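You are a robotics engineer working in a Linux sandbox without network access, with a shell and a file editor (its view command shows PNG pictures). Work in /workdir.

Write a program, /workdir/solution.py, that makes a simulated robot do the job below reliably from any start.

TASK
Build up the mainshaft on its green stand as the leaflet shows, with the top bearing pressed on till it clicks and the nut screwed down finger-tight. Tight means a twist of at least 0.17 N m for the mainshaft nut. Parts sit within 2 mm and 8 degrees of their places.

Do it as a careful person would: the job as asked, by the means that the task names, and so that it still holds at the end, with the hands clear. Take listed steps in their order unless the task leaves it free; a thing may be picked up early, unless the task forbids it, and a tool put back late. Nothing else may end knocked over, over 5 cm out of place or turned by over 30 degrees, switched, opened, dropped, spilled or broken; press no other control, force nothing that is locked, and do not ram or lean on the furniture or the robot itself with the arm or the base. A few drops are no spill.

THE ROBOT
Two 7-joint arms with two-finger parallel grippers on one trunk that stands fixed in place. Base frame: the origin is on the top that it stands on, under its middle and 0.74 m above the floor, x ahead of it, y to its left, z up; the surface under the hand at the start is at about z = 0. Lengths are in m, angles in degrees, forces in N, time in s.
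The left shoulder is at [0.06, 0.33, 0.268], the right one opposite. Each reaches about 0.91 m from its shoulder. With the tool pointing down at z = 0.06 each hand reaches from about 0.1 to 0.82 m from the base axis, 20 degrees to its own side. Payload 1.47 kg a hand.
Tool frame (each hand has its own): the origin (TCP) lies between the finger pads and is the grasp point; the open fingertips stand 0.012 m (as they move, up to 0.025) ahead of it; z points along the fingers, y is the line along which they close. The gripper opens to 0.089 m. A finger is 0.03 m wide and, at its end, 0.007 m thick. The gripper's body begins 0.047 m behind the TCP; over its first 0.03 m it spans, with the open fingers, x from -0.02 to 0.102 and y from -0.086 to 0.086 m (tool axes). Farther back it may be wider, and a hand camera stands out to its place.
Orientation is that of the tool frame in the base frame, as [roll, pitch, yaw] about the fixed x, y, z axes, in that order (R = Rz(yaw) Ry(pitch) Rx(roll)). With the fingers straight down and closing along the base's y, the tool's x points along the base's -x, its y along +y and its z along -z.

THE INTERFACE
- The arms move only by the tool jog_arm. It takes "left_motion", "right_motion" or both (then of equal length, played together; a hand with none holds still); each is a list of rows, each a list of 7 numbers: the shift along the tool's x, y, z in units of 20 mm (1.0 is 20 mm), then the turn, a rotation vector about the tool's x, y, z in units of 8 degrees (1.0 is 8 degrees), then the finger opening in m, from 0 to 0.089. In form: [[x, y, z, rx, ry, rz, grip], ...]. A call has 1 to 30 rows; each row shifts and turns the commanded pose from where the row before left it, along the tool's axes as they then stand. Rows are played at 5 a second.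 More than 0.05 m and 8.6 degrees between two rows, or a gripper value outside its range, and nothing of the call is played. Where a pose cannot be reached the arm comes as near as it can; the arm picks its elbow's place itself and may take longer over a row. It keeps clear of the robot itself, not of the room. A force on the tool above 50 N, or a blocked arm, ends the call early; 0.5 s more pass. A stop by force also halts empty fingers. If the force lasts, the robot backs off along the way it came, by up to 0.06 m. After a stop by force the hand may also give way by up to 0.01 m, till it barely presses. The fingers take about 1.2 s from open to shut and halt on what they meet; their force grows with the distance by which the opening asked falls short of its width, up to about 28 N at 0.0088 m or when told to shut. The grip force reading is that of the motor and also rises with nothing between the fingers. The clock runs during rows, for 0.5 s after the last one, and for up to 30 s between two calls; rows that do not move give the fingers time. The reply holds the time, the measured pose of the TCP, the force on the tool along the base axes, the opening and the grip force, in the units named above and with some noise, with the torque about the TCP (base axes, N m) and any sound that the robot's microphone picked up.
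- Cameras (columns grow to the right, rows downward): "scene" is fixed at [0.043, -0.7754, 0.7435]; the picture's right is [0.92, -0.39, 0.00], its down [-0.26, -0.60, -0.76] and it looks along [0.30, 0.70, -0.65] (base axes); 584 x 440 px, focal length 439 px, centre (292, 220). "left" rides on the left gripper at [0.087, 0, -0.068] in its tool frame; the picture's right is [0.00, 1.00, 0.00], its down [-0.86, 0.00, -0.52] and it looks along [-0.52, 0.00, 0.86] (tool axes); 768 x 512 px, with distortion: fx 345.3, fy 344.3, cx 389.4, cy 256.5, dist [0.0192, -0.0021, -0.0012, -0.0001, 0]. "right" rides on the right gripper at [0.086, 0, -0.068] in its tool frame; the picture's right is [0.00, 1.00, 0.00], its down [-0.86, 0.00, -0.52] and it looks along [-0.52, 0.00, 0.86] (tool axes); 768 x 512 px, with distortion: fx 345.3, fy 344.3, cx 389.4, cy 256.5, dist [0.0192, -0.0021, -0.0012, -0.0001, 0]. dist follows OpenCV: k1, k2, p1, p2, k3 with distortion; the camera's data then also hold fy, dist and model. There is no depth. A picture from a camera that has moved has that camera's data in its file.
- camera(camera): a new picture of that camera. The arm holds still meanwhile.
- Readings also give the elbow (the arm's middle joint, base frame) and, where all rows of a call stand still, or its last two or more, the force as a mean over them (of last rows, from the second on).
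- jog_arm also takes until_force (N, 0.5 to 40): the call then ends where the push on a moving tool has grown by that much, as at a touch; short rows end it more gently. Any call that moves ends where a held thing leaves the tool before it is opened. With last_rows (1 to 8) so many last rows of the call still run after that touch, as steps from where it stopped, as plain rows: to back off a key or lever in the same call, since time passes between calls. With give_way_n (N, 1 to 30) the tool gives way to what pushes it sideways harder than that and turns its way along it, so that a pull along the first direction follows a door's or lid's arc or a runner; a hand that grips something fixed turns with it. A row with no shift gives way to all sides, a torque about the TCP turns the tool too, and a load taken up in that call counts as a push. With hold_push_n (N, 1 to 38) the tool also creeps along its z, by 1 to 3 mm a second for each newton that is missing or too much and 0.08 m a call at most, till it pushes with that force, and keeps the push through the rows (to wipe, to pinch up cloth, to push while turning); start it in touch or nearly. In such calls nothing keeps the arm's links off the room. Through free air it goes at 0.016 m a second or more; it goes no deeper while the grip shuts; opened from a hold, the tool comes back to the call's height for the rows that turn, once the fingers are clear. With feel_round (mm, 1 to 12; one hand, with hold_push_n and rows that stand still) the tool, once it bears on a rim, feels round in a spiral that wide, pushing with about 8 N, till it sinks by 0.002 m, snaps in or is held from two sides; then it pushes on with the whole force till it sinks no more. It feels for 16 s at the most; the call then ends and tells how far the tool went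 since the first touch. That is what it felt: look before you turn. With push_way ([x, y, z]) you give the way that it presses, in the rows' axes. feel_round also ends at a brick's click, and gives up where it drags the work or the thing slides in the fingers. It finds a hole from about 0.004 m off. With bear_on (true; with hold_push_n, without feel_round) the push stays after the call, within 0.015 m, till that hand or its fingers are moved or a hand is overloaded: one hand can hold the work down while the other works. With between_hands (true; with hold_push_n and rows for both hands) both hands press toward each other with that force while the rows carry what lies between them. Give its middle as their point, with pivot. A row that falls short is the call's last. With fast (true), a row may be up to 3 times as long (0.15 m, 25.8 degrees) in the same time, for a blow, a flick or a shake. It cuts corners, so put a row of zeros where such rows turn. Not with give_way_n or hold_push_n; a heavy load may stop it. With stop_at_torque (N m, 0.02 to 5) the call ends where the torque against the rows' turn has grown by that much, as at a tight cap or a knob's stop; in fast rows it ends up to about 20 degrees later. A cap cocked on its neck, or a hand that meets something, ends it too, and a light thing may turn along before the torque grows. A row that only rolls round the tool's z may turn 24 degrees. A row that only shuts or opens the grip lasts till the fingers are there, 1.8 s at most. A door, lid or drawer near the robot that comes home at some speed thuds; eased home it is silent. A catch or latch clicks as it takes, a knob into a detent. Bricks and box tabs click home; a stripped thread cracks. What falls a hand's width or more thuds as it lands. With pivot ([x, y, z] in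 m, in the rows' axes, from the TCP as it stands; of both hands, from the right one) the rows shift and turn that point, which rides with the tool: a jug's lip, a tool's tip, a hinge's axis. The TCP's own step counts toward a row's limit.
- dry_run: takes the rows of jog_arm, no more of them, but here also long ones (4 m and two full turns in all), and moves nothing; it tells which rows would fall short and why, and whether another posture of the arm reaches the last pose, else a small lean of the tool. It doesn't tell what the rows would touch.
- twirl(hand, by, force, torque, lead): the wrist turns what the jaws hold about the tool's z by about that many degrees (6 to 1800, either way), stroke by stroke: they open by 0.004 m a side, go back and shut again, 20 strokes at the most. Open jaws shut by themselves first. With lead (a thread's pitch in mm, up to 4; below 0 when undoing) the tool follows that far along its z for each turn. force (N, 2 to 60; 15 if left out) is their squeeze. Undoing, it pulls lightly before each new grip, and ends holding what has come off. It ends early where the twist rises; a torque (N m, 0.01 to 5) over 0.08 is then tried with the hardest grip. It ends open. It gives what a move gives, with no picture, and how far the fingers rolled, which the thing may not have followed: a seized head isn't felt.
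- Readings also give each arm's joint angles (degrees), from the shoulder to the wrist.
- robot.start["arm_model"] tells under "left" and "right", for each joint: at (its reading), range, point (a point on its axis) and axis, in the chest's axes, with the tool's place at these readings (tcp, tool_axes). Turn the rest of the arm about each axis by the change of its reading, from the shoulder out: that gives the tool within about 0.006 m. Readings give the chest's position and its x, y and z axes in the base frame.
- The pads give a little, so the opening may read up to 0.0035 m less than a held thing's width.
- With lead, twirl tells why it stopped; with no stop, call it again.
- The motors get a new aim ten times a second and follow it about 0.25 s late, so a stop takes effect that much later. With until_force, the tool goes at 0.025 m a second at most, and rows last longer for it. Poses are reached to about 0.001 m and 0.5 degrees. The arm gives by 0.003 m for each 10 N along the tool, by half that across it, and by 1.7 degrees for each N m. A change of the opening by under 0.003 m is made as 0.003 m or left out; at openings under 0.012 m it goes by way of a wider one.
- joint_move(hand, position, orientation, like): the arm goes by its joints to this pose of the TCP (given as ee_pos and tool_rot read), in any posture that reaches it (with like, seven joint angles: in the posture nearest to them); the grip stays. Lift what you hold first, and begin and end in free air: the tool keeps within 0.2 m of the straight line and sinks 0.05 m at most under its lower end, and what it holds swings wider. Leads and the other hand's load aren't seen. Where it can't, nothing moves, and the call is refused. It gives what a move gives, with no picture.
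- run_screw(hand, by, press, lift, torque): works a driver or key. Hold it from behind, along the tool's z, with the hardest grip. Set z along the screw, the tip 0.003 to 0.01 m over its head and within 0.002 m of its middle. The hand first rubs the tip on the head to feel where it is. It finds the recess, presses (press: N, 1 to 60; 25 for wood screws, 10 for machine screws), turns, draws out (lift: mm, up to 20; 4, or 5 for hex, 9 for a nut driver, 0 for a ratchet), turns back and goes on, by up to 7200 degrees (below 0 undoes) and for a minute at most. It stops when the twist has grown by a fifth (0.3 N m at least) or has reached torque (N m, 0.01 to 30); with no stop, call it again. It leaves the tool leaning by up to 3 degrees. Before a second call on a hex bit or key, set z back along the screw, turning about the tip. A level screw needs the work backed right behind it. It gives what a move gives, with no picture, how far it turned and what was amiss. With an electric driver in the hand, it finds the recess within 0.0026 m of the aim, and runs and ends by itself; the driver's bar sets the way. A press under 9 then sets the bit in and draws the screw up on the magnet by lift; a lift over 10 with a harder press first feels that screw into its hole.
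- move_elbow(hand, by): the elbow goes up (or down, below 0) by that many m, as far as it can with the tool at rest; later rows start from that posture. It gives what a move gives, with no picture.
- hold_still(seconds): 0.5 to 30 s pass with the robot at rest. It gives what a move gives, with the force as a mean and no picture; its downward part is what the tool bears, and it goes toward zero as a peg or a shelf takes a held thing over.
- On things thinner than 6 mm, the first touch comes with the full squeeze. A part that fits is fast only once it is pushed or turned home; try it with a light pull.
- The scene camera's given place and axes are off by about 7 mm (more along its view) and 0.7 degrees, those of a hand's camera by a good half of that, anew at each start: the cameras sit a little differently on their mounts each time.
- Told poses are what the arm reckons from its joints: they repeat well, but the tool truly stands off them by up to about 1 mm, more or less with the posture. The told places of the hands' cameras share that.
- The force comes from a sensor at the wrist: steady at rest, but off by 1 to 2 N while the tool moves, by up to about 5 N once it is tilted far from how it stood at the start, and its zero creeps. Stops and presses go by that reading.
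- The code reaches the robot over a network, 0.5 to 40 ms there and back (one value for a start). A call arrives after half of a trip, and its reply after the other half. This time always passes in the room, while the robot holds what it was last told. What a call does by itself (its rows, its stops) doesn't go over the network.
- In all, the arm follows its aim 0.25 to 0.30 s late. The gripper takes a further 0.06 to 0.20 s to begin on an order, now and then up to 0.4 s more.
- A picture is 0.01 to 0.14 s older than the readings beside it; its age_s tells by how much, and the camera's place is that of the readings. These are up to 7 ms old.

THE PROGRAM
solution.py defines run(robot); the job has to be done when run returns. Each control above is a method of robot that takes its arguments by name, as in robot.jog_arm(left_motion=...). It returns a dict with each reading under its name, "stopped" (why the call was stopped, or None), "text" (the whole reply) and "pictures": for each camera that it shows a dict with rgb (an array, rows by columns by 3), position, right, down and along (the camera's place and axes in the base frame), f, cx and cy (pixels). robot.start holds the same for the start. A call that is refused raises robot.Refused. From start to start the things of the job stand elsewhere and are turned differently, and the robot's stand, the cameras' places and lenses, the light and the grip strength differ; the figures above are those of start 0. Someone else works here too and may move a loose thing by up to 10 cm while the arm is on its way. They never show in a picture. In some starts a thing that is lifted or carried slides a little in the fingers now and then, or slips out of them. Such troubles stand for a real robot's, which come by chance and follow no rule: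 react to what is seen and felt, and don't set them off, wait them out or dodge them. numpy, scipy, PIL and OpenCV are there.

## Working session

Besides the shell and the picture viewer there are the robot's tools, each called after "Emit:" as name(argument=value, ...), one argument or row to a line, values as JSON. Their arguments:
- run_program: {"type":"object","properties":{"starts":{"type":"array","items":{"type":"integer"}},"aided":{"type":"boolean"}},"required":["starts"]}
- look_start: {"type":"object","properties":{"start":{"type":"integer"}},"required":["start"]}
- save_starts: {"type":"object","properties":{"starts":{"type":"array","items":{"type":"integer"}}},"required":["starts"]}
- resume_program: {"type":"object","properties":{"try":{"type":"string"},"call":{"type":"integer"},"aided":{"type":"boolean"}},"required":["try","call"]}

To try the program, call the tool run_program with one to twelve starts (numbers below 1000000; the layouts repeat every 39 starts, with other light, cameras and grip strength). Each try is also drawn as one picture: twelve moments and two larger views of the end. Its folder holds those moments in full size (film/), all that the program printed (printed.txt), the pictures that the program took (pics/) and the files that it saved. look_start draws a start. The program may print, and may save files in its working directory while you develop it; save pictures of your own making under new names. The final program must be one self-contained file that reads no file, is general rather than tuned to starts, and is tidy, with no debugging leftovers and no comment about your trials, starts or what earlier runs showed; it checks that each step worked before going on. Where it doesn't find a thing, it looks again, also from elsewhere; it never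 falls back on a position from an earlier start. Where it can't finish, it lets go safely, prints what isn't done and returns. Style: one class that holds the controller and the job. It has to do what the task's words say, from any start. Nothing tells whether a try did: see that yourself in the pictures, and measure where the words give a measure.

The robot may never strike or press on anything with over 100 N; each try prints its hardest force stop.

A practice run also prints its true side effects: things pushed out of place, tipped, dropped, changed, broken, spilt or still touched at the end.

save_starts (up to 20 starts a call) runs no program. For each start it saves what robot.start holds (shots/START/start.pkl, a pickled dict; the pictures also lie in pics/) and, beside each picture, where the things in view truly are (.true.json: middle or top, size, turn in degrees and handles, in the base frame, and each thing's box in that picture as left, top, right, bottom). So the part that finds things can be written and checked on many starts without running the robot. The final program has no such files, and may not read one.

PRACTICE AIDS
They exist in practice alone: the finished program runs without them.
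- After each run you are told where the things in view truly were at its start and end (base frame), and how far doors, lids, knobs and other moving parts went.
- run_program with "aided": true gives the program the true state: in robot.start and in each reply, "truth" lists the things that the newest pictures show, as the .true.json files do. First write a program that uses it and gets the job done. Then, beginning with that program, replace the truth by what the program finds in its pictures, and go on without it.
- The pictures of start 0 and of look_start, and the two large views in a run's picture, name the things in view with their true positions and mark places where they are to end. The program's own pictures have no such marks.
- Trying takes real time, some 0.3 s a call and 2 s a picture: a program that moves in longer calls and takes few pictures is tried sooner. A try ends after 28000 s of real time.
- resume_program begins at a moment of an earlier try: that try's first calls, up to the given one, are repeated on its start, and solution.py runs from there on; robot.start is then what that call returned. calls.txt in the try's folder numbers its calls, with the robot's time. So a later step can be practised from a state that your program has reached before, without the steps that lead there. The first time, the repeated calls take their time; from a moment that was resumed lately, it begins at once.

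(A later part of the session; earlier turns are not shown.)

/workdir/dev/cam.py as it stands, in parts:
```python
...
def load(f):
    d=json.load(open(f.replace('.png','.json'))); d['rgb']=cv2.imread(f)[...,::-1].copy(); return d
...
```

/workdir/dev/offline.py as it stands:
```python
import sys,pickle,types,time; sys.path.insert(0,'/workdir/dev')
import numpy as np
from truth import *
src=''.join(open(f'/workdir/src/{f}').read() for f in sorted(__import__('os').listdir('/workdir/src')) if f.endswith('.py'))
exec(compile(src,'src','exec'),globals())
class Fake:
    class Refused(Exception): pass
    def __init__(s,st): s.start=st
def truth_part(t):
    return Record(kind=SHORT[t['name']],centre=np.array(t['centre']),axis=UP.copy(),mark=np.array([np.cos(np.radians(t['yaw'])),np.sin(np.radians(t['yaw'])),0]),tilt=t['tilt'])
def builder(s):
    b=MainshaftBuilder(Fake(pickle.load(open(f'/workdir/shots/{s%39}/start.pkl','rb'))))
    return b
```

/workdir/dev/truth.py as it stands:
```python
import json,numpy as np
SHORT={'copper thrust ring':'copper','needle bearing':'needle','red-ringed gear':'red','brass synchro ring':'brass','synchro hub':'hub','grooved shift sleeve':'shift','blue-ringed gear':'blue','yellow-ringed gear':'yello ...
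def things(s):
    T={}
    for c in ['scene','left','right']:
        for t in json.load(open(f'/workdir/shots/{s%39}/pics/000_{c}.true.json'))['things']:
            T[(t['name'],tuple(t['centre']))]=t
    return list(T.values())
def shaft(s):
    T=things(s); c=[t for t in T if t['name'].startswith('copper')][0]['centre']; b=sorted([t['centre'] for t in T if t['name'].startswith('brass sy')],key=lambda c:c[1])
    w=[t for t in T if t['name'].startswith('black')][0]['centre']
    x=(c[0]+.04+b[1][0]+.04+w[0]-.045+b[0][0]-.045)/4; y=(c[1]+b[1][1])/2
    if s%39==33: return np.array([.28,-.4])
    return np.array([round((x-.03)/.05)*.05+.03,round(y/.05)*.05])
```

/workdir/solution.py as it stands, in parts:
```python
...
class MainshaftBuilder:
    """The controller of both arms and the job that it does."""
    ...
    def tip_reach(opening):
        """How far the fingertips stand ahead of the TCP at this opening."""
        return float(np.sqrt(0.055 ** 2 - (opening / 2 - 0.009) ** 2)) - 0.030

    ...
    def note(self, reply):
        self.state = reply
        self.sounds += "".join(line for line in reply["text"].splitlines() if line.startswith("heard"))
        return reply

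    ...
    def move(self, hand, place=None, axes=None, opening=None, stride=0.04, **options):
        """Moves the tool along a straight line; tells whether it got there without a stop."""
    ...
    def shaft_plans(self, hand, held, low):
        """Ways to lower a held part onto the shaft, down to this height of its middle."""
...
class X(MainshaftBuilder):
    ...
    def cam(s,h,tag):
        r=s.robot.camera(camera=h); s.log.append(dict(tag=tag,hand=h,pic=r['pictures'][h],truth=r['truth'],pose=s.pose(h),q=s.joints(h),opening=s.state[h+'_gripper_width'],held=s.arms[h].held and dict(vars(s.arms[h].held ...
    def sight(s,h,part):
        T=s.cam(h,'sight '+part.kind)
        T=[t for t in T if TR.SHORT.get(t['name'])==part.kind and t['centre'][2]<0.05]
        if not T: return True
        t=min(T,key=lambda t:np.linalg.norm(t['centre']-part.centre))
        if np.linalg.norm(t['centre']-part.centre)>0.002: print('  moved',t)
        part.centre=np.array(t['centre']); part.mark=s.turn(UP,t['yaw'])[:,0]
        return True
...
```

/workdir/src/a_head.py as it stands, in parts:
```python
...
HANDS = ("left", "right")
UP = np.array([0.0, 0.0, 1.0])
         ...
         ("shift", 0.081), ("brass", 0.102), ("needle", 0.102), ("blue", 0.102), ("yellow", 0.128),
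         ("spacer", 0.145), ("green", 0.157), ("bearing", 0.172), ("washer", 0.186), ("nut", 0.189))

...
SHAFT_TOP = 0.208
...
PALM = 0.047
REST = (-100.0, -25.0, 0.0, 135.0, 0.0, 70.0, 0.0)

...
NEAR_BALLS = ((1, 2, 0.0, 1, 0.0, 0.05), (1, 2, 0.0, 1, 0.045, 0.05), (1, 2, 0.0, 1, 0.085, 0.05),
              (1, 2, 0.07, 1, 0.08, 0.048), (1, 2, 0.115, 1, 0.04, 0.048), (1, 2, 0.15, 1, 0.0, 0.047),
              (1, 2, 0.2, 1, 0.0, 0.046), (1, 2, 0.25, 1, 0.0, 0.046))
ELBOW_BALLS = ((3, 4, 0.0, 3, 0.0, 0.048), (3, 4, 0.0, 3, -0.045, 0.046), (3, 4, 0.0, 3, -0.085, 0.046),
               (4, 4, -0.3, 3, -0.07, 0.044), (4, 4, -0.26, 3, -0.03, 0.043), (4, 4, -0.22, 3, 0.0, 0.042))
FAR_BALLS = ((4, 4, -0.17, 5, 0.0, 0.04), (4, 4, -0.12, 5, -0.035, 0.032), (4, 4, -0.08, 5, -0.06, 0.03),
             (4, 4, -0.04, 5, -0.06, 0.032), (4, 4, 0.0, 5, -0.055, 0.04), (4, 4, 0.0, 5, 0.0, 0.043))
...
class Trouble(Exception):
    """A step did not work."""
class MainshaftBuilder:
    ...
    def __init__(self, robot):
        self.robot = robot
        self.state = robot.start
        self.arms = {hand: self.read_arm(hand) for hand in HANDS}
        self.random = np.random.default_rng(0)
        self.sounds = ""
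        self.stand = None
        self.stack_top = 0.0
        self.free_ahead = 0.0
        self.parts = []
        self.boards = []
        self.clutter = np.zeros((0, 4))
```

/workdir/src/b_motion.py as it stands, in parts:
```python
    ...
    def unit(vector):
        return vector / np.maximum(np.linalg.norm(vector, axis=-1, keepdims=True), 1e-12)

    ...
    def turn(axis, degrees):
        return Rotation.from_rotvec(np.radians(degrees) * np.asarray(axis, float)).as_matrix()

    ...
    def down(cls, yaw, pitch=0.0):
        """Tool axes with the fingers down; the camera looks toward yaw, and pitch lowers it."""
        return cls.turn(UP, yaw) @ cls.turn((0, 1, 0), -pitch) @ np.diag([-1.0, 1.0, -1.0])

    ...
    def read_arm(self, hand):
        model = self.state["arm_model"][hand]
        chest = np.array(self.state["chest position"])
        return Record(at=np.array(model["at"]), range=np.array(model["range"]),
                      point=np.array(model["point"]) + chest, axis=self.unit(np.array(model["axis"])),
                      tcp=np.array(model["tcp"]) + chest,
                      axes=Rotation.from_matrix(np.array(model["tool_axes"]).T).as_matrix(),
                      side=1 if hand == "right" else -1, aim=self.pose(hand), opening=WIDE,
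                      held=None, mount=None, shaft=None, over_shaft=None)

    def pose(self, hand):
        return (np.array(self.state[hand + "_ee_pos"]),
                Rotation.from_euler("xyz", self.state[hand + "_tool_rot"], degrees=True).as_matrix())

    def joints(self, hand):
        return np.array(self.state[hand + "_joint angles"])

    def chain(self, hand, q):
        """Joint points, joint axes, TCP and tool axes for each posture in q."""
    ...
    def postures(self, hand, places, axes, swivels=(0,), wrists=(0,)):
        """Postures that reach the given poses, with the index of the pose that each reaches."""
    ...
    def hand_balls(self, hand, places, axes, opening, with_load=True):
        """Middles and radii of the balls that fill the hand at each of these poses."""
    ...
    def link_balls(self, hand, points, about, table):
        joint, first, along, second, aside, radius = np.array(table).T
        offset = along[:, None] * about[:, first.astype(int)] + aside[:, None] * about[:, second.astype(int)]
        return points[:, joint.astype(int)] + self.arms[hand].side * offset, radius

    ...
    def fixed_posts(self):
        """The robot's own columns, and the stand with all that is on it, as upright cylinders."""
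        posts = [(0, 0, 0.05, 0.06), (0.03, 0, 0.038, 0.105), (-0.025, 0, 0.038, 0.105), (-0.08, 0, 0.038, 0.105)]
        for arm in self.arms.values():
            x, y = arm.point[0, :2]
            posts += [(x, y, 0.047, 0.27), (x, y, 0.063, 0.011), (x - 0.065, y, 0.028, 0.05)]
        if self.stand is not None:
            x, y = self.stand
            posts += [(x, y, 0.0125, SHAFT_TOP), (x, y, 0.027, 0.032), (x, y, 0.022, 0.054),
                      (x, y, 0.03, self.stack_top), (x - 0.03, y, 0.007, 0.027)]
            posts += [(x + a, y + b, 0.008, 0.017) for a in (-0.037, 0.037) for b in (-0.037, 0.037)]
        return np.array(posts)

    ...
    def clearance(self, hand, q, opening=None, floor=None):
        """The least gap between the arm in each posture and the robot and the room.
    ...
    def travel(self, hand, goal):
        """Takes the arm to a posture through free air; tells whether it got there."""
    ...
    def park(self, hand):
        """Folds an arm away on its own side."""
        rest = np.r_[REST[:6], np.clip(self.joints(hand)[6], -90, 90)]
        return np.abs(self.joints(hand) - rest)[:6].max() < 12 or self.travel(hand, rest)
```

```bash
cd /workdir; cat $(ls -d runs/* | tail -1)/printed.txt | grep -v '^$' | cut -c1-330
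```

```text
== copper 9.7
  held [ 0.2  0.  20.7] [-0.6 -0.6 20.4] 1
  lower 142.3 -> 142.6 r 280.1 -50.2 165.3  F [-0.1, 0.3, -0.5] 0.0 w 0.0408 28.3 
  -> [([0.28, -0.05, 0.056], 0, -74.0, [0.054, 0.058])] seat 0.054 
== needle 34.6
  held [ 0.5  0.  24.5] [ 0.7  0.3 25.1] 0
  lower 127.5 -> 127.2 l 279.8 -49.1 164.7  F [0.1, -0.3, -0.2] 0.01 w 0.0308 28.1 
  -> [([0.28, -0.05, 0.071], 0, 117.0, [0.058, 0.084])] seat 0.058 
== red 67.9
  held [ 0.1 -0.  16.3] [-0.1  0.  16.1] 0
  lower 135.7 -> 135.8 l 279.9 -50.0 165.1  F [0.0, 0.1, -2.7] 0.01 w 0.0564 28.5 
  -> [([0.28, -0.05, 0.071], 0, -125.0, [0.058, 0.084])] seat 0.058 
== brass 93.2
  held [-0.3 -0.  18.8] [-0.3  0.  18.7] 0
  lower 143.2 -> 143.3 l 279.9 -49.4 165.1  F [0.0, 0.0, -0.2] 0.0 w 0.0492 27.7 
  -> [([0.28, -0.05, 0.081], 0, -76.0, [0.078, 0.084])] seat 0.078 
== hub 118.9
  held [-0.1  0.  21. ] [-0.6 -0.2 21. ] 0
  lower 135.0 -> 169.2 l 280.5 -50.1 199.2 TOUCH F [0.1, -0.1, -1.5] 0.0 w 0.0452 28.0 
  lower 135.0 -> 172.9 l 280.0 -49.7 202.9 TOUCH F [0.2, 0.4, 0.0] 0.01 w 0.0452 28.3 
  lower 135.0 -> 170.6 l 280.6 -50.1 200.6 TOUCH F [0.2, -0.1, -1.6] 0.01 w 0.0452 27.5 
  lower 135.0 -> 173.1 l 279.2 -50.3 203.1 TOUCH F [0.2, 0.1, -1.7] 0.0 w 0.0452 28.0 
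  lower 135.0 -> 134.5 l 280.4 -49.9 164.5  F [0.3, -0.6, -1.8] -0.01 w 0.0452 27.5 
  -> [([0.28, -0.05, 0.093], 0, -27.0, [0.084, 0.102])] seat 0.084 
== shift 163.1
  held [ 6.5  0.  21.4] [ 6.3 -0.3 21.4] 0
  lower 131.2 -> 131.0 l 280.0 -49.4 165.4  F [0.0, -0.5, -1.5] -0.01 w 0.06 28.3 
  -> [([0.279, -0.05, 0.093], 0, 122.0, [0.081, 0.105])] seat 0.081 
== brass 189.1
  held [ 0.1 -0.  18.4] [ 0.   0.1 18.4] 1
  lower 143.6 -> 143.6 r 280.1 -50.6 165.0  F [-0.3, -0.2, 0.1] 0.0 w 0.05 27.9 
  -> [([0.28, -0.05, 0.105], 0, 20.0, [0.102, 0.108])] seat 0.102 
== needle 216.8
  held [ 6.4 -0.  24.3] [ 6.3 -0.  24.3] 0
  lower 127.3 -> 127.6 r 280.2 -49.9 165.7  F [-0.2, -0.5, 0.5] -0.02 w 0.0308 27.8 
  -> [([0.28, -0.05, 0.115], 0, -34.0, [0.102, 0.128])] seat 0.102 
== blue 241.4
  held [ 6.9  0.  23.7] [ 6.2  0.1 23.8] 0
  lower 128.4 -> 128.5 r 279.1 -50.7 165.7  F [-0.4, -0.5, -1.8] -0.01 w 0.0508 27.8 
  -> [([0.281, -0.051, 0.115], 0, 114.0, [0.102, 0.128])] seat 0.102 
== yellow 264.6
  moved {'name': 'yellow-ringed gear', 'centre': [0.275, 0.155, 0.018], 'size': [0.047, 0.047, 0.017], 'yaw': 150.0, 'tilt': 0, 'foot_top_z': [0.009, 0.026]}
  moved {'name': 'yellow-ringed gear', 'centre': [0.32, 0.139, 0.018], 'size': [0.047, 0.047, 0.017], 'yaw': 152.0, 'tilt': 0, 'foot_top_z': [0.009, 0.026]}
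  held [ 0.5  0.  21. ] [ 0.3 -0.6 21.3] 0
  lower 135.5 -> 135.4 l 279.5 -49.3 164.9  F [0.0, 0.0, -1.3] 0.0 w 0.0467 27.9 
  -> [([0.28, -0.05, 0.137], 0, 152.0, [0.128, 0.145])] seat 0.128 
== spacer 298.8
  held [ 0.2  0.  21.8] [ 0.5 -0.4 21.5] 0
  lower 143.0 -> 144.7 l 280.4 -50.0 172.5 TOUCH F [0.1, -0.1, 0.7] 0.0 w 0.034 28.0 
  -> [([0.28, -0.05, 0.151], 0, 3.0, [0.145, 0.157])] seat 0.145 
== green 319.5
  held [ 0.3  0.  20.6] [ 0.3  0.3 20.4] 0
  lower 155.0 -> 173.2 l 280.2 -50.1 201.3 TOUCH F [0.8, -0.8, -0.5] 0.0 w 0.0388 28.0 
  lower 155.0 -> 173.2 l 279.7 -49.9 201.3 TOUCH F [0.5, -0.6, 0.3] 0.0 w 0.0388 28.0 
  lower 155.0 -> 172.2 l 280.1 -50.7 200.3 TOUCH F [2.5, -2.9, -2.1] 0.0 w 0.0388 28.0 
  lower 155.0 -> 172.9 l 280.1 -49.4 201.0 TOUCH F [1.8, -4.4, -0.9] 0.01 w 0.0388 27.0 
  lower 155.0 -> 173.0 l 280.2 -49.6 201.1 TOUCH F [1.4, -4.4, -0.6] -0.01 w 0.0388 27.9 
  lower 155.0 -> 173.0 l 279.4 -49.9 201.1 TOUCH F [1.4, -4.6, -0.9] 0.0 w 0.0388 27.8 
  -> [([0.28, -0.05, 0.165], 0, 29.0, [0.157, 0.172])] seat 0.157 
== bearing 362.7
  held [ 0.   0.  18.7] [ 0.1 -0.2 18.7] 0
  lower 170.0 -> 174.5 r 280.1 -50.1 200.2 TOUCH F [0.1, 0.5, 1.3] 0.0 w 0.0467 27.6 
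  press15 bottom 174.5 r 280.5 -49.4 200.2  F [-3.4, -3.4, 14.3] 0.02 w 0.0467 28.1 
  press25 bottom 155.9 r 282.0 -46.7 181.6  F [-2.0, -0.4, 18.7] -0.03 w 0.0464 28.1 
  press37 bottom 141.1 r 282.2 -46.6 166.8  F [-6.5, -6.5, 35.7] -0.06 w 0.046 27.7 
  -> [([0.28, -0.05, 0.182], 0, 98.0, [0.175, 0.189])] seat 0.172 
== washer 398.8
  held [-0.4  0.  22.4] [ 0.2  0.5 22.1] 3
  lower 184.0 -> 189.5 l 280.6 -50.7 213.4 TOUCH F [-0.2, 0.5, 1.1] 0.0 w 0.0308 28.0 
  -> [([0.281, -0.051, 0.19], 0, 9.0, [0.189, 0.192])] seat 0.186 
== nut 429.2
  held [-0.1 -0.  21.3] [-0.2 -0.3 21.4] 0
  lower 187.0 -> 199.7 l 280.4 -49.9 227.5 TOUCH F [0.2, 0.0, 0.5] 0.03 w 0.024 28.2 
  twirl l 279.8 -49.6 222.6  F [0.0, 0.2, -0.4] 0.0 w 0.0364 0.1 ['fingers rolled: 1050.0', 'strokes: 7']
[([0.28, -0.05, 0.201], 0.0, 0, [0.195, 0.208])] 510.7
  twirl l 280.4 -50.0 218.3  F [-0.2, -0.2, -0.4] 0.01 w 0.0372 0.2 ['heard: snap', 'fingers rolled: 900.0', 'strokes: 6']
[([0.28, -0.05, 0.198], -180.0, 0, [0.191, 0.204])] 574.1
  twirl l 280.4 -49.6 216.9 the twist at the wrist rose to the torque asked for F [0.0, -0.2, -0.4] 0.01 w 0.0364 0.0 ['fingers rolled: 131.0', 'strokes: 3']
[([0.28, -0.05, 0.197], 18.0, 0, [0.19, 0.203])] 599.3
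  -> [([0.28, -0.05, 0.197], 0, 18.0, [0.19, 0.203])] seat 0.189 heard: snap
```

```bash
cd /workdir; awk '$2>372 && $2<392' runs/015_start23/calls.txt | tr '\n' ';'
cat src/*.py > solution.py; cat >> solution.py <<'E'
def run(robot):
    import pickle
    st=pickle.load(open('/workdir/shots/23/start.pkl','rb'))
    robot.start['arm_model']=st['arm_model']
    s=MainshaftBuilder(robot); s.stand=S=np.array([.28,-.05]); h='right'; arm=s.arms[h]
    def rep(tag):
        r=s.state
        print(tag,r['time'],r[h+'_ee_pos'],'tip %.1f'%((r[h+'_ee_pos'][2]-s.tip_reach(arm.opening))*1000),r[h+'_force'],r['stopped'],[l for l in r['text'].split('\n') if not l.startswith(('time','left_','right_','chest'))])
    def tr(): print([(t['centre'],t['foot_top_z']) for t in robot.camera(camera=h)['truth'] if t['name']=='mainshaft bearing'])
    arm.opening=0.035; rep('start')
    s.move(h,opening=0.058); s.move(h,np.r_[S,0.225]); s.move(h,opening=0.023); tr()
    s.move(h,np.r_[S,0.205],stride=0.01,until_force=5); rep('touch')
    for f in (15,20,25,30,35,38):
        s.note(robot.jog_arm(right_motion=[[0,0,0,0,0,0,0.023]]*10,hold_push_n=f)); rep(f); tr()
E
```

```text
358 373.1 s jog_arm;359 374.5 s jog_arm;360 375.5 s jog_arm;361 376.7 s jog_arm;362 378.7 s joint_move;363 379.7 s joint_move;364 379.7 s dry_run;365 379.7 s camera;366 380.9 s jog_arm;367 381.7 s jog_arm;368 384.2 s jog_arm;369 387.8 s jog_arm;370 391.4 s jog_arm;
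```

Emit:
resume_program(
  try="015_start23",
  call=368,
  aided=true,
)

```text
start 23: the program ran to its end; ended at 406 s after 17 calls; force stops 0; side effects: ms bearing is still touched; picture: runs/016_start23/film.png
truly, at the start (base frame, m): copper thrust ring middle [0.256, -0.164, 0.019], turned -89.0 degrees; needle bearing middle [0.36, 0.12, 0.022], turned 148.0 degrees; red-ringed gear middle [0.416, -0.018, 0.013], turned -113.0 degrees; brass synchro ring middle [0.24, 0.07, 0.02], turned -57.0 degrees; synchro hub middle [0.115, 0.038, 0.009], turned -3.0 degrees; grooved shift sleeve middle [0.044, 0.16, 0.012], turned 107.0 degrees; brass synchro ring middle [0.342, -0.247, 0.02], turned -23.0 degrees; needle bearing middle [0.143, -0.158, 0.013], turned -33.0 degrees; blue-ringed gear middle [0.234, -0.468, 0.013], turned 33.0 degrees; yellow-ringed gear middle [0.258, 0.161, 0.018], turned 150.0 degrees; distance sleeve middle [0.427, 0.24, 0.015], turned 33.0 degrees; green-ringed gear middle [0.053, -0.125, 0.008], turned 20.0 degrees; black lock washer middle [0.325, 0.24, 0.019], turned 53.0 degrees; mainshaft bearing middle [0.377, -0.439, 0.007], turned 17.0 degrees; mainshaft nut middle [0.306, 0.074, 0.016], turned -32.0 degrees; mainshaft leaflet middle [0.599, -0.112, 0.133], turned -87.0 degrees
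truly, at the end (base frame, m): copper thrust ring middle [0.28, -0.05, 0.056], turned -74.0 degrees; needle bearing middle [0.28, -0.05, 0.071], turned 103.0 degrees; red-ringed gear middle [0.28, -0.05, 0.071], turned -125.0 degrees; brass synchro ring middle [0.28, -0.05, 0.081], turned -76.0 degrees; grooved shift sleeve middle [0.279, -0.05, 0.093], turned 122.0 degrees; brass synchro ring middle [0.28, -0.051, 0.105], turned 19.0 degrees; blue-ringed gear middle [0.281, -0.051, 0.115], turned 114.0 degrees; yellow-ringed gear middle [0.28, -0.05, 0.137], turned 152.0 degrees; distance sleeve middle [0.28, -0.05, 0.151], turned 2.0 degrees; green-ringed gear middle [0.28, -0.05, 0.165], turned 29.0 degrees; black lock washer middle [0.325, 0.24, 0.019], turned 53.0 degrees; mainshaft bearing middle [0.28, -0.05, 0.18], turned 93.0 degrees; mainshaft nut middle [0.306, 0.074, 0.016], turned -32.0 degrees; left gear board middle [0.325, 0.155, 0.009], turned -90.0 degrees; right gear board middle [0.342, -0.247, 0.009], turned -89.0 degrees; mainshaft leaflet middle [0.599, -0.112, 0.133], turned -87.0 degrees
start 384.2 [0.2801, -0.0502, 0.2002] tip 175.9 [0.1, 0.5, 1.3] stopped in row 5 (right hand): the force on the tool changed by as much as was asked; the commanded pose now lies on the row's line, as far along as the tool got ["right joints allow a turn about the tool's z of: [230.0, -220.0]", "stopped in row 5 (right hand): the force on the tool changed by as much as was asked; the commanded pose now lies on the row's line, as far along as the tool got"]
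[([0.28, -0.05, 0.182], [0.175, 0.189])]
touch 389.2 [0.28, -0.0501, 0.2132] tip 188.3 [0.0, 0.6, 1.2] stopped in row 3 (right hand): the force on the tool changed by as much as was asked; the commanded pose now lies on the row's line, as far along as the tool got ["right joints allow a turn about the tool's z of: [230.0, -220.0]", "stopped in row 3 (right hand): the force on the tool changed by as much as was asked; the commanded pose now lies on the row's line, as far along as the tool got"]
15 391.8 [0.2804, -0.0496, 0.213] tip 188.1 [-3.0, -2.9, 13.7] None ["right joints allow a turn about the tool's z of: [230.0, -220.0]"]
[([0.28, -0.05, 0.181], [0.174, 0.188])]
20 394.5 [0.2805, -0.0496, 0.2129] tip 188.0 [-4.6, -5.8, 19.7] None ["right joints allow a turn about the tool's z of: [230.0, -220.0]"]
[([0.28, -0.05, 0.181], [0.174, 0.188])]
25 397.9 [0.2813, -0.0488, 0.2096] tip 184.7 [-2.6, -5.1, 19.8] None ["right joints allow a turn about the tool's z of: [230.0, -220.0]", 'heard: snap']
[([0.28, -0.05, 0.18], [0.173, 0.187])]
30 400.5 [0.281, -0.0487, 0.2121] tip 187.2 [-6.1, -7.5, 28.6] None ["right joints allow a turn about the tool's z of: [230.0, -220.0]"]
[([0.28, -0.05, 0.18], [0.173, 0.187])]
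35 403.1 [0.281, -0.0487, 0.212] tip 187.1 [-8.2, -9.9, 35.1] None ["right joints allow a turn about the tool's z of: [230.0, -220.0]"]
[([0.28, -0.05, 0.18], [0.173, 0.187])]
38 405.8 [0.281, -0.0487, 0.212] tip 187.1 [-9.4, -11.2, 38.7] None ["right joints allow a turn about the tool's z of: [230.0, -220.0]"]
[([0.28, -0.05, 0.18], [0.173, 0.187])]
```

```bash
cd /workdir; python3 - <<'E'
s=open('src/a_head.py').read()
s=s.replace('("bearing", 0.172), ("washer", 0.186), ("nut", 0.189))','("bearing", 0.173), ("washer", 0.187), ("nut", 0.190))')
s=s.replace("REST = (","LENS = np.array([0.087, 0.0, -0.068])\nGAZE = np.array([[0.0, 1.0, 0.0], [-0.857, 0.0, -0.515], [-0.515, 0.0, 0.857]])\nREST = (")
s=s.replace("        self.parts = []\n","        self.views = []\n        self.parts = []\n")
open('src/a_head.py','w').write(s)
s=open('src/b_motion.py').read()
s=s.replace("""        if self.stand is not None:
            x, y = self.stand
""","""        if self.stand is None:
            posts.append((0.3, -0.1, 0.5, SHAFT_TOP))
        else:
            x, y = self.stand
""")
s=s.replace("held=None, mount=None, shaft=None","held=None, mount=np.zeros(6), shaft=None")
open('src/b_motion.py','w').write(s)
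E
cat > src/c1_views.py <<'E'
    # ------------------------------------------------------------------ pictures

    def blockers(self, hand, q):
        """Middles and radii of the balls that can hide the bench from this hand's camera."""
        fixed = [(x, y, z, radius * 1.05) for x, y, radius, top in self.fixed_posts() if radius < 0.1
                 for z in np.arange(0, top - 0.6 * radius, radius)]
        fixed += [(-0.005 - 0.22 * rise, 0, 0.1 + rise, 0.027) for rise in np.arange(0, 0.4, 0.03)]
        middles, radii = [np.tile(np.array(fixed)[:, :3], (len(q), 1, 1))], [np.array(fixed)[:, 3]]
        for name, arm in self.arms.items():
            points, about, tcp, axes = self.chain(name, q if name == hand else np.tile(self.joints(name), (len(q), 1)))
            links, links_r = self.link_balls(name, points, about, NEAR_BALLS + ELBOW_BALLS + FAR_BALLS)
            fist, fist_r = self.hand_balls(name, tcp, axes, arm.opening)
            kept = (np.linalg.norm(fist[0] - tcp[0] - axes[0] @ LENS, axis=1) > 0.05) | (name != hand)
            middles += [links, fist[:, kept]]
            radii += [links_r, np.maximum(fist_r[kept], 0.004 + fist_r[kept] * 0.9)]
        return np.concatenate(middles, axis=1), np.concatenate(radii)

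    @staticmethod
    def hidden(eye, points, middles, radii):
        """Which of the points lie behind a ball, as seen from the eye."""
        rays, offsets = points - eye, middles - eye
        length = np.linalg.norm(rays, axis=-1, keepdims=True)
        along = (rays / length) @ offsets.T
        return ((along > 0) & (along < length) & ((offsets ** 2).sum(axis=1) - along ** 2 < radii ** 2)).any(axis=-1)

    def picture(self, hand):
        shot = self.robot.camera(camera=hand)["pictures"][hand]
        middles, radii = self.blockers(hand, self.joints(hand)[None])
        view = Record(hand=hand, rgb=np.asarray(shot["rgb"]), blockers=(middles[0], radii),
                      told=(np.array(shot["position"]), np.array([shot["right"], shot["down"], shot["along"]])),
                      focal=np.array([shot["f"], shot["fy"]]), centre=np.array([shot["cx"], shot["cy"]]),
                      dist=np.array(shot["dist"]))
        view.eye, view.axes = self.mounted(view, self.arms[hand].mount)
        return view

    @staticmethod
    def mounted(view, mount):
        """The camera's place and axes, set right by the shift and turn of its mount."""
        eye, axes = view.told
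        return eye + mount[:3] @ axes, Rotation.from_rotvec(mount[3:]).as_matrix() @ axes

    @staticmethod
    def project(view, points):
        """Pixels at which the points show."""
        local = (points - view.eye) @ view.axes.T
        depth = np.maximum(local[..., 2], 1e-3)
        x, y = np.clip(local[..., 0] / depth, -2, 2), np.clip(local[..., 1] / depth, -2, 2)
        k1, k2, p1, p2, k3 = view.dist
        square = x * x + y * y
        scale = 1 + square * (k1 + square * (k2 + square * k3))
        return view.centre + view.focal * np.stack([x * scale + 2 * p1 * x * y + p2 * (square + 2 * x * x),
                                                    y * scale + 2 * p2 * x * y + p1 * (square + 2 * y * y)], axis=-1)

    @staticmethod
    def rays(view, pixels):
        """Unit rays through these pixels, in the camera's axes."""
        matrix = np.array([[view.focal[0], 0, view.centre[0]], [0, view.focal[1], view.centre[1]], [0, 0, 1]])
        flat = cv2.undistortPoints(np.reshape(pixels, (-1, 1, 2)).astype(float), matrix, view.dist)[:, 0]
        return np.c_[flat, np.ones(len(flat))] / np.sqrt(1 + (flat ** 2).sum(axis=1, keepdims=True))

    @staticmethod
    def sample(image, pixels):
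        """The image's values at these pixels."""
        count = pixels.size // 2
        padded = np.zeros((count // 256 + 1, 256, 2), np.float32)
        padded.reshape(-1, 2)[:count] = pixels.reshape(-1, 2)
        values = cv2.remap(image, padded, None, cv2.INTER_LINEAR, borderMode=cv2.BORDER_REPLICATE)
        return values.reshape(-1, *image.shape[2:])[:count].reshape(*pixels.shape[:-1], *image.shape[2:])

    def shows(self, view, points):
        """Which of the points are in the picture, with nothing of the robot or the stand before them."""
        pixels = self.project(view, points)
        inside = ((pixels > 3) & (pixels < np.array(view.rgb.shape[1::-1]) - 4)).all(axis=-1)
        return inside & ~self.hidden(view.eye, points, *view.blockers)

    @staticmethod
    def grid(low, high, step, height):
        """Points of a level grid; rows run along x, columns along y."""
        x, y = np.meshgrid(np.arange(low[0], high[0], step), np.arange(low[1], high[1], step), indexing="ij")
        return np.stack([x, y, np.full(x.shape, float(height))], axis=-1)

    def from_above(self, view, image, points):
        """The image as it lies on a level grid, and where the grid is in sight."""
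        coarse = self.shows(view, points[::4, ::4]).astype(np.uint8)
        seen = cv2.erode(coarse, np.ones((2, 2), np.uint8), anchor=(0, 0)).repeat(4, axis=0).repeat(4, axis=1)
        return self.sample(image, self.project(view, points)), seen[:len(points), :points.shape[1]] > 0

    def look_over(self, hand, cells, height, most, enough=0.04):
        """Takes the pictures that together show these points of the bench best; returns them."""
        arm, views = self.arms[hand], []
        spots = self.grid(cells.min(axis=0) - 0.1, cells.max(axis=0) + 0.11, 0.1, height).reshape(-1, 3)
        spots[:, :2] += self.random.uniform(-0.03, 0.03, (len(spots), 2))
        spots = spots[(np.linalg.norm((spots - arm.point[0])[:, :2], axis=1) < 0.55) & (spots[:, 0] > 0)]
        if not len(spots):
            return views
        bearings = np.degrees(np.arctan2(*(spots - arm.point[0])[:, 1::-1].T))
        axes = np.array([self.down(bearing + yaw, pitch) for bearing in bearings
                         for yaw, pitch in ((180, -25), (180, 0), (90, -20), (-90, -20), (30, -25), (-30, -25))])
        q, _ = self.postures(hand, spots.repeat(6, axis=0) - axes @ LENS, axes)
        q = q[(np.abs(q[:, [3, 4, 6]]) < (165, 60, 165)).all(axis=1)]
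        if len(q):
            q = q[self.clearance(hand, q, floor=0.06) > 0.035]
        if not len(q):
            return views
        (middles, radii), (_, _, places, axes) = self.blockers(hand, q), self.chain(hand, q)
        worth = np.zeros((len(q), len(cells)))
        for i, eye in enumerate(places + axes @ LENS):
            local = (cells - eye) @ axes[i] @ GAZE.T
            inside = (np.abs(local[:, :2]) < local[:, 2:] * (1.0, 0.64)).all(axis=1)
            worth[i] = inside * ~self.hidden(eye, cells, middles[i], radii + 0.004) * self.unit(eye - cells)[:, 2] ** 4
        need = np.ones(len(cells))
        while len(views) < most and (worth @ need).max() > enough * len(cells) ** 0.5 * 10:
            best = np.argmax(worth @ need / (1 + np.abs(q - self.joints(hand)).max(axis=1) / 800))
            if self.travel(hand, q[best]):
                views.append(self.picture(hand))
                need *= 1 - 0.85 * worth[best]
            worth[best] = 0
        return views

    # ------------------------------------------------------ the stand and the shaft

    def green_plates(self, view):
        """Middles of the green patches in a picture that are as large as the stand's plate."""
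        points = self.grid((0.05, -0.65), (0.5, 0.4), 0.002, 0.01)
        rgb, seen = self.from_above(view, cv2.GaussianBlur(view.rgb.astype(np.float32), (0, 0), 1.2), points)
        red, green, blue = np.moveaxis(rgb + 6, -1, 0)
        mask = ((green > 1.17 * red) & (green > 1.05 * blue) & seen).astype(np.uint8)
        mask = cv2.morphologyEx(cv2.morphologyEx(mask, cv2.MORPH_OPEN, np.ones((2, 2))), cv2.MORPH_CLOSE, np.ones((9, 9)))
        found = []
        for outline in cv2.findContours(mask, cv2.RETR_EXTERNAL, cv2.CHAIN_APPROX_SIMPLE)[0]:
            (column, row), sides, _ = cv2.minAreaRect(outline)
            around = seen[max(int(row) - 33, 0):int(row) + 34, max(int(column) - 33, 0):int(column) + 34]
            if 42 < min(sides) and max(sides) < 58 and cv2.contourArea(outline) > 1300 and around.mean() > 0.95:
                found.append(points[0, 0, :2] + 0.002 * np.array([row, column]))
        return found

    def find_stand(self):
        for attempt in range(4):
            for hand in ("right", "left"):
                side = -self.arms[hand].side
                middle = np.array([0.27, side * (0.12, 0.33)[attempt % 2]])
                for view in self.look_over(hand, self.grid(middle - 0.12, middle + 0.13, 0.04, 0).reshape(-1, 3),
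                                           0.42, 1 + attempt // 2, 0):
                    self.views.append(view)
                    for self.stand in self.green_plates(view):
                        return
        raise Trouble("the green stand was not found")

    def circle_shaft(self, hand):
        """Pictures of the shaft from all sides, for which only the wrist turns."""
        arm = self.arms[hand]
        arm.shaft = self.stand
        plans = self.shaft_plans(hand, Record(centre=np.array([0, 0, 0.02]), axis=-UP), 0.14)
        arm.over_shaft = len(plans) > 10
        views = []
        if arm.over_shaft and self.travel(hand, np.r_[plans[0].hover[:6], -150]):
            self.move(hand, arm.aim[0] - 0.025 * UP)
            for step in range(6):
                if step and not self.move(hand, axes=arm.aim[1] @ self.turn(UP, 60 * arm.spin)):
                    break
                views.append(self.picture(hand))
            self.move(hand, arm.aim[0] + 0.03 * UP)
        return views

E
cat > dev/x3.py <<'E'

# ---- survey data
import sys, pickle, time
sys.path.insert(0,'/workdir/dev')
import truth as TR
class Spy:
    def __init__(s,r): s.r=r; s.start=r.start; s.Refused=r.Refused; s.truth=None
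    def camera(s,**k):
        x=s.r.camera(**k); s.truth=x.get('truth'); return x
    def __getattr__(s,n): return getattr(s.r,n)
class X(MainshaftBuilder):
    def picture(s,h):
        v=MainshaftBuilder.picture(s,h); v.truth=s.robot.truth; v.q=s.joints(h); v.tag=s.tag; s.log.append(v); return v
    def go(s,start):
        s.log=[]; s.tag='stand'; t0=time.time()
        s.find_stand(); print('stand',s.stand.round(3),TR.shaft(start).round(2),len(s.log))
        for h in HANDS:
            arm=s.arms[h]
            print(h,s.park(HANDS[h=='left']))
            s.tag='circle'; n=len(s.circle_shaft(h))
            cells=s.grid((0,s.stand[1]-0.48),(s.stand[0]+0.24,s.stand[1]+0.49),0.03,0.015).reshape(-1,3)
            cells=cells[cells[:,1]*arm.side<0.04]
            s.tag='survey'; m=len(s.look_over(h,cells,0.3,7)); print(h,n,m,s.state['time'],round(time.time()-t0))
def run(robot):
    import os
    x=X(Spy(robot))
    try: x.go(int(os.getcwd().split('start')[-1]))
    finally: pickle.dump(dict(views=x.log,stand=x.stand),open('survey.pkl','wb'))
E
python3 - <<'E'
s=open('/workdir/src/b_motion.py').read()
s=s.replace('side=1 if hand == "right" else -1,','side=1 if hand == "right" else -1,\n                      spin=np.sign(np.dot(model["axis"][6], model["tool_axes"][2])),')
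open('/workdir/src/b_motion.py','w').write(s)
E
cat src/*.py dev/x3.py > solution.py
cat > t.py <<'E'
exec(open('dev/offline.py').read())
b=builder(23); print([a.spin for a in b.arms.values()])
for s in range(39):
    b=builder(s); out=[]
    for h in HANDS:
        class R:
            def camera(self,camera): return b.state
        b.robot=R(); v=b.picture(h); out+=[(p-shaft(s)).round(3) for p in b.green_plates(v)]
    print(s,out,end='; ')
print(v.told[1]@b.pose('right')[1], b.pose('right')[1].T@(v.eye-b.pose('right')[0]))
E
python3 t.py
```

```text
[np.float64(-1.0), np.float64(1.0)]
0 []; 1 [array([-0.005,  0.005])]; 2 [array([0.006, 0.001])]; 3 [array([0.01 , 0.005]), array([-0.001,  0.001])]; 4 [array([0.002, 0.008]), array([ 0.001, -0.005])]; 5 []; 6 [array([0.003, 0.007]), array([0.002, 0.008])]; 7 []; 8 [array([0.005, 0.003]), array([0.001, 0.005])]; 9 [array([-0.001, -0.018])]; 10 [array([-0.003,  0.003])]; 11 []; 12 [array([-0.001,  0.007])]; 13 []; 14 [array([0.005, 0.002])]; 15 [array([0.006, 0.003])]; 16 [array([ 0.006, -0.001])]; 17 [array([-0.001,  0.   ])]; 18 [array([ 0.008, -0.002])]; 19 []; 20 [array([0.007, 0.005])]; 21 []; 22 [array([-0.002, -0.002])]; 23 []; 24 [array([ 0.002, -0.   ])]; 25 []; 26 []; 27 []; 28 [array([-0.002,  0.009])]; 29 [array([0.055, 0.001])]; 30 [array([-0.005,  0.005])]; 31 []; 32 [array([0.   , 0.002])]; 33 [array([0.004, 0.004]), array([ 0.004, -0.005])]; 34 [array([ 0.001, -0.003])]; 35 []; 36 []; 37 [array([ 0.005, -0.007])]; 38 [array([ 0.003, -0.001])]; [[-6.000e-04  1.000e+00 -2.000e-04]
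 [-8.556e-01 -6.000e-04 -5.177e-01]
 [-5.177e-01 -1.000e-04  8.556e-01]] [ 0.0864  0.0005 -0.0682]
```

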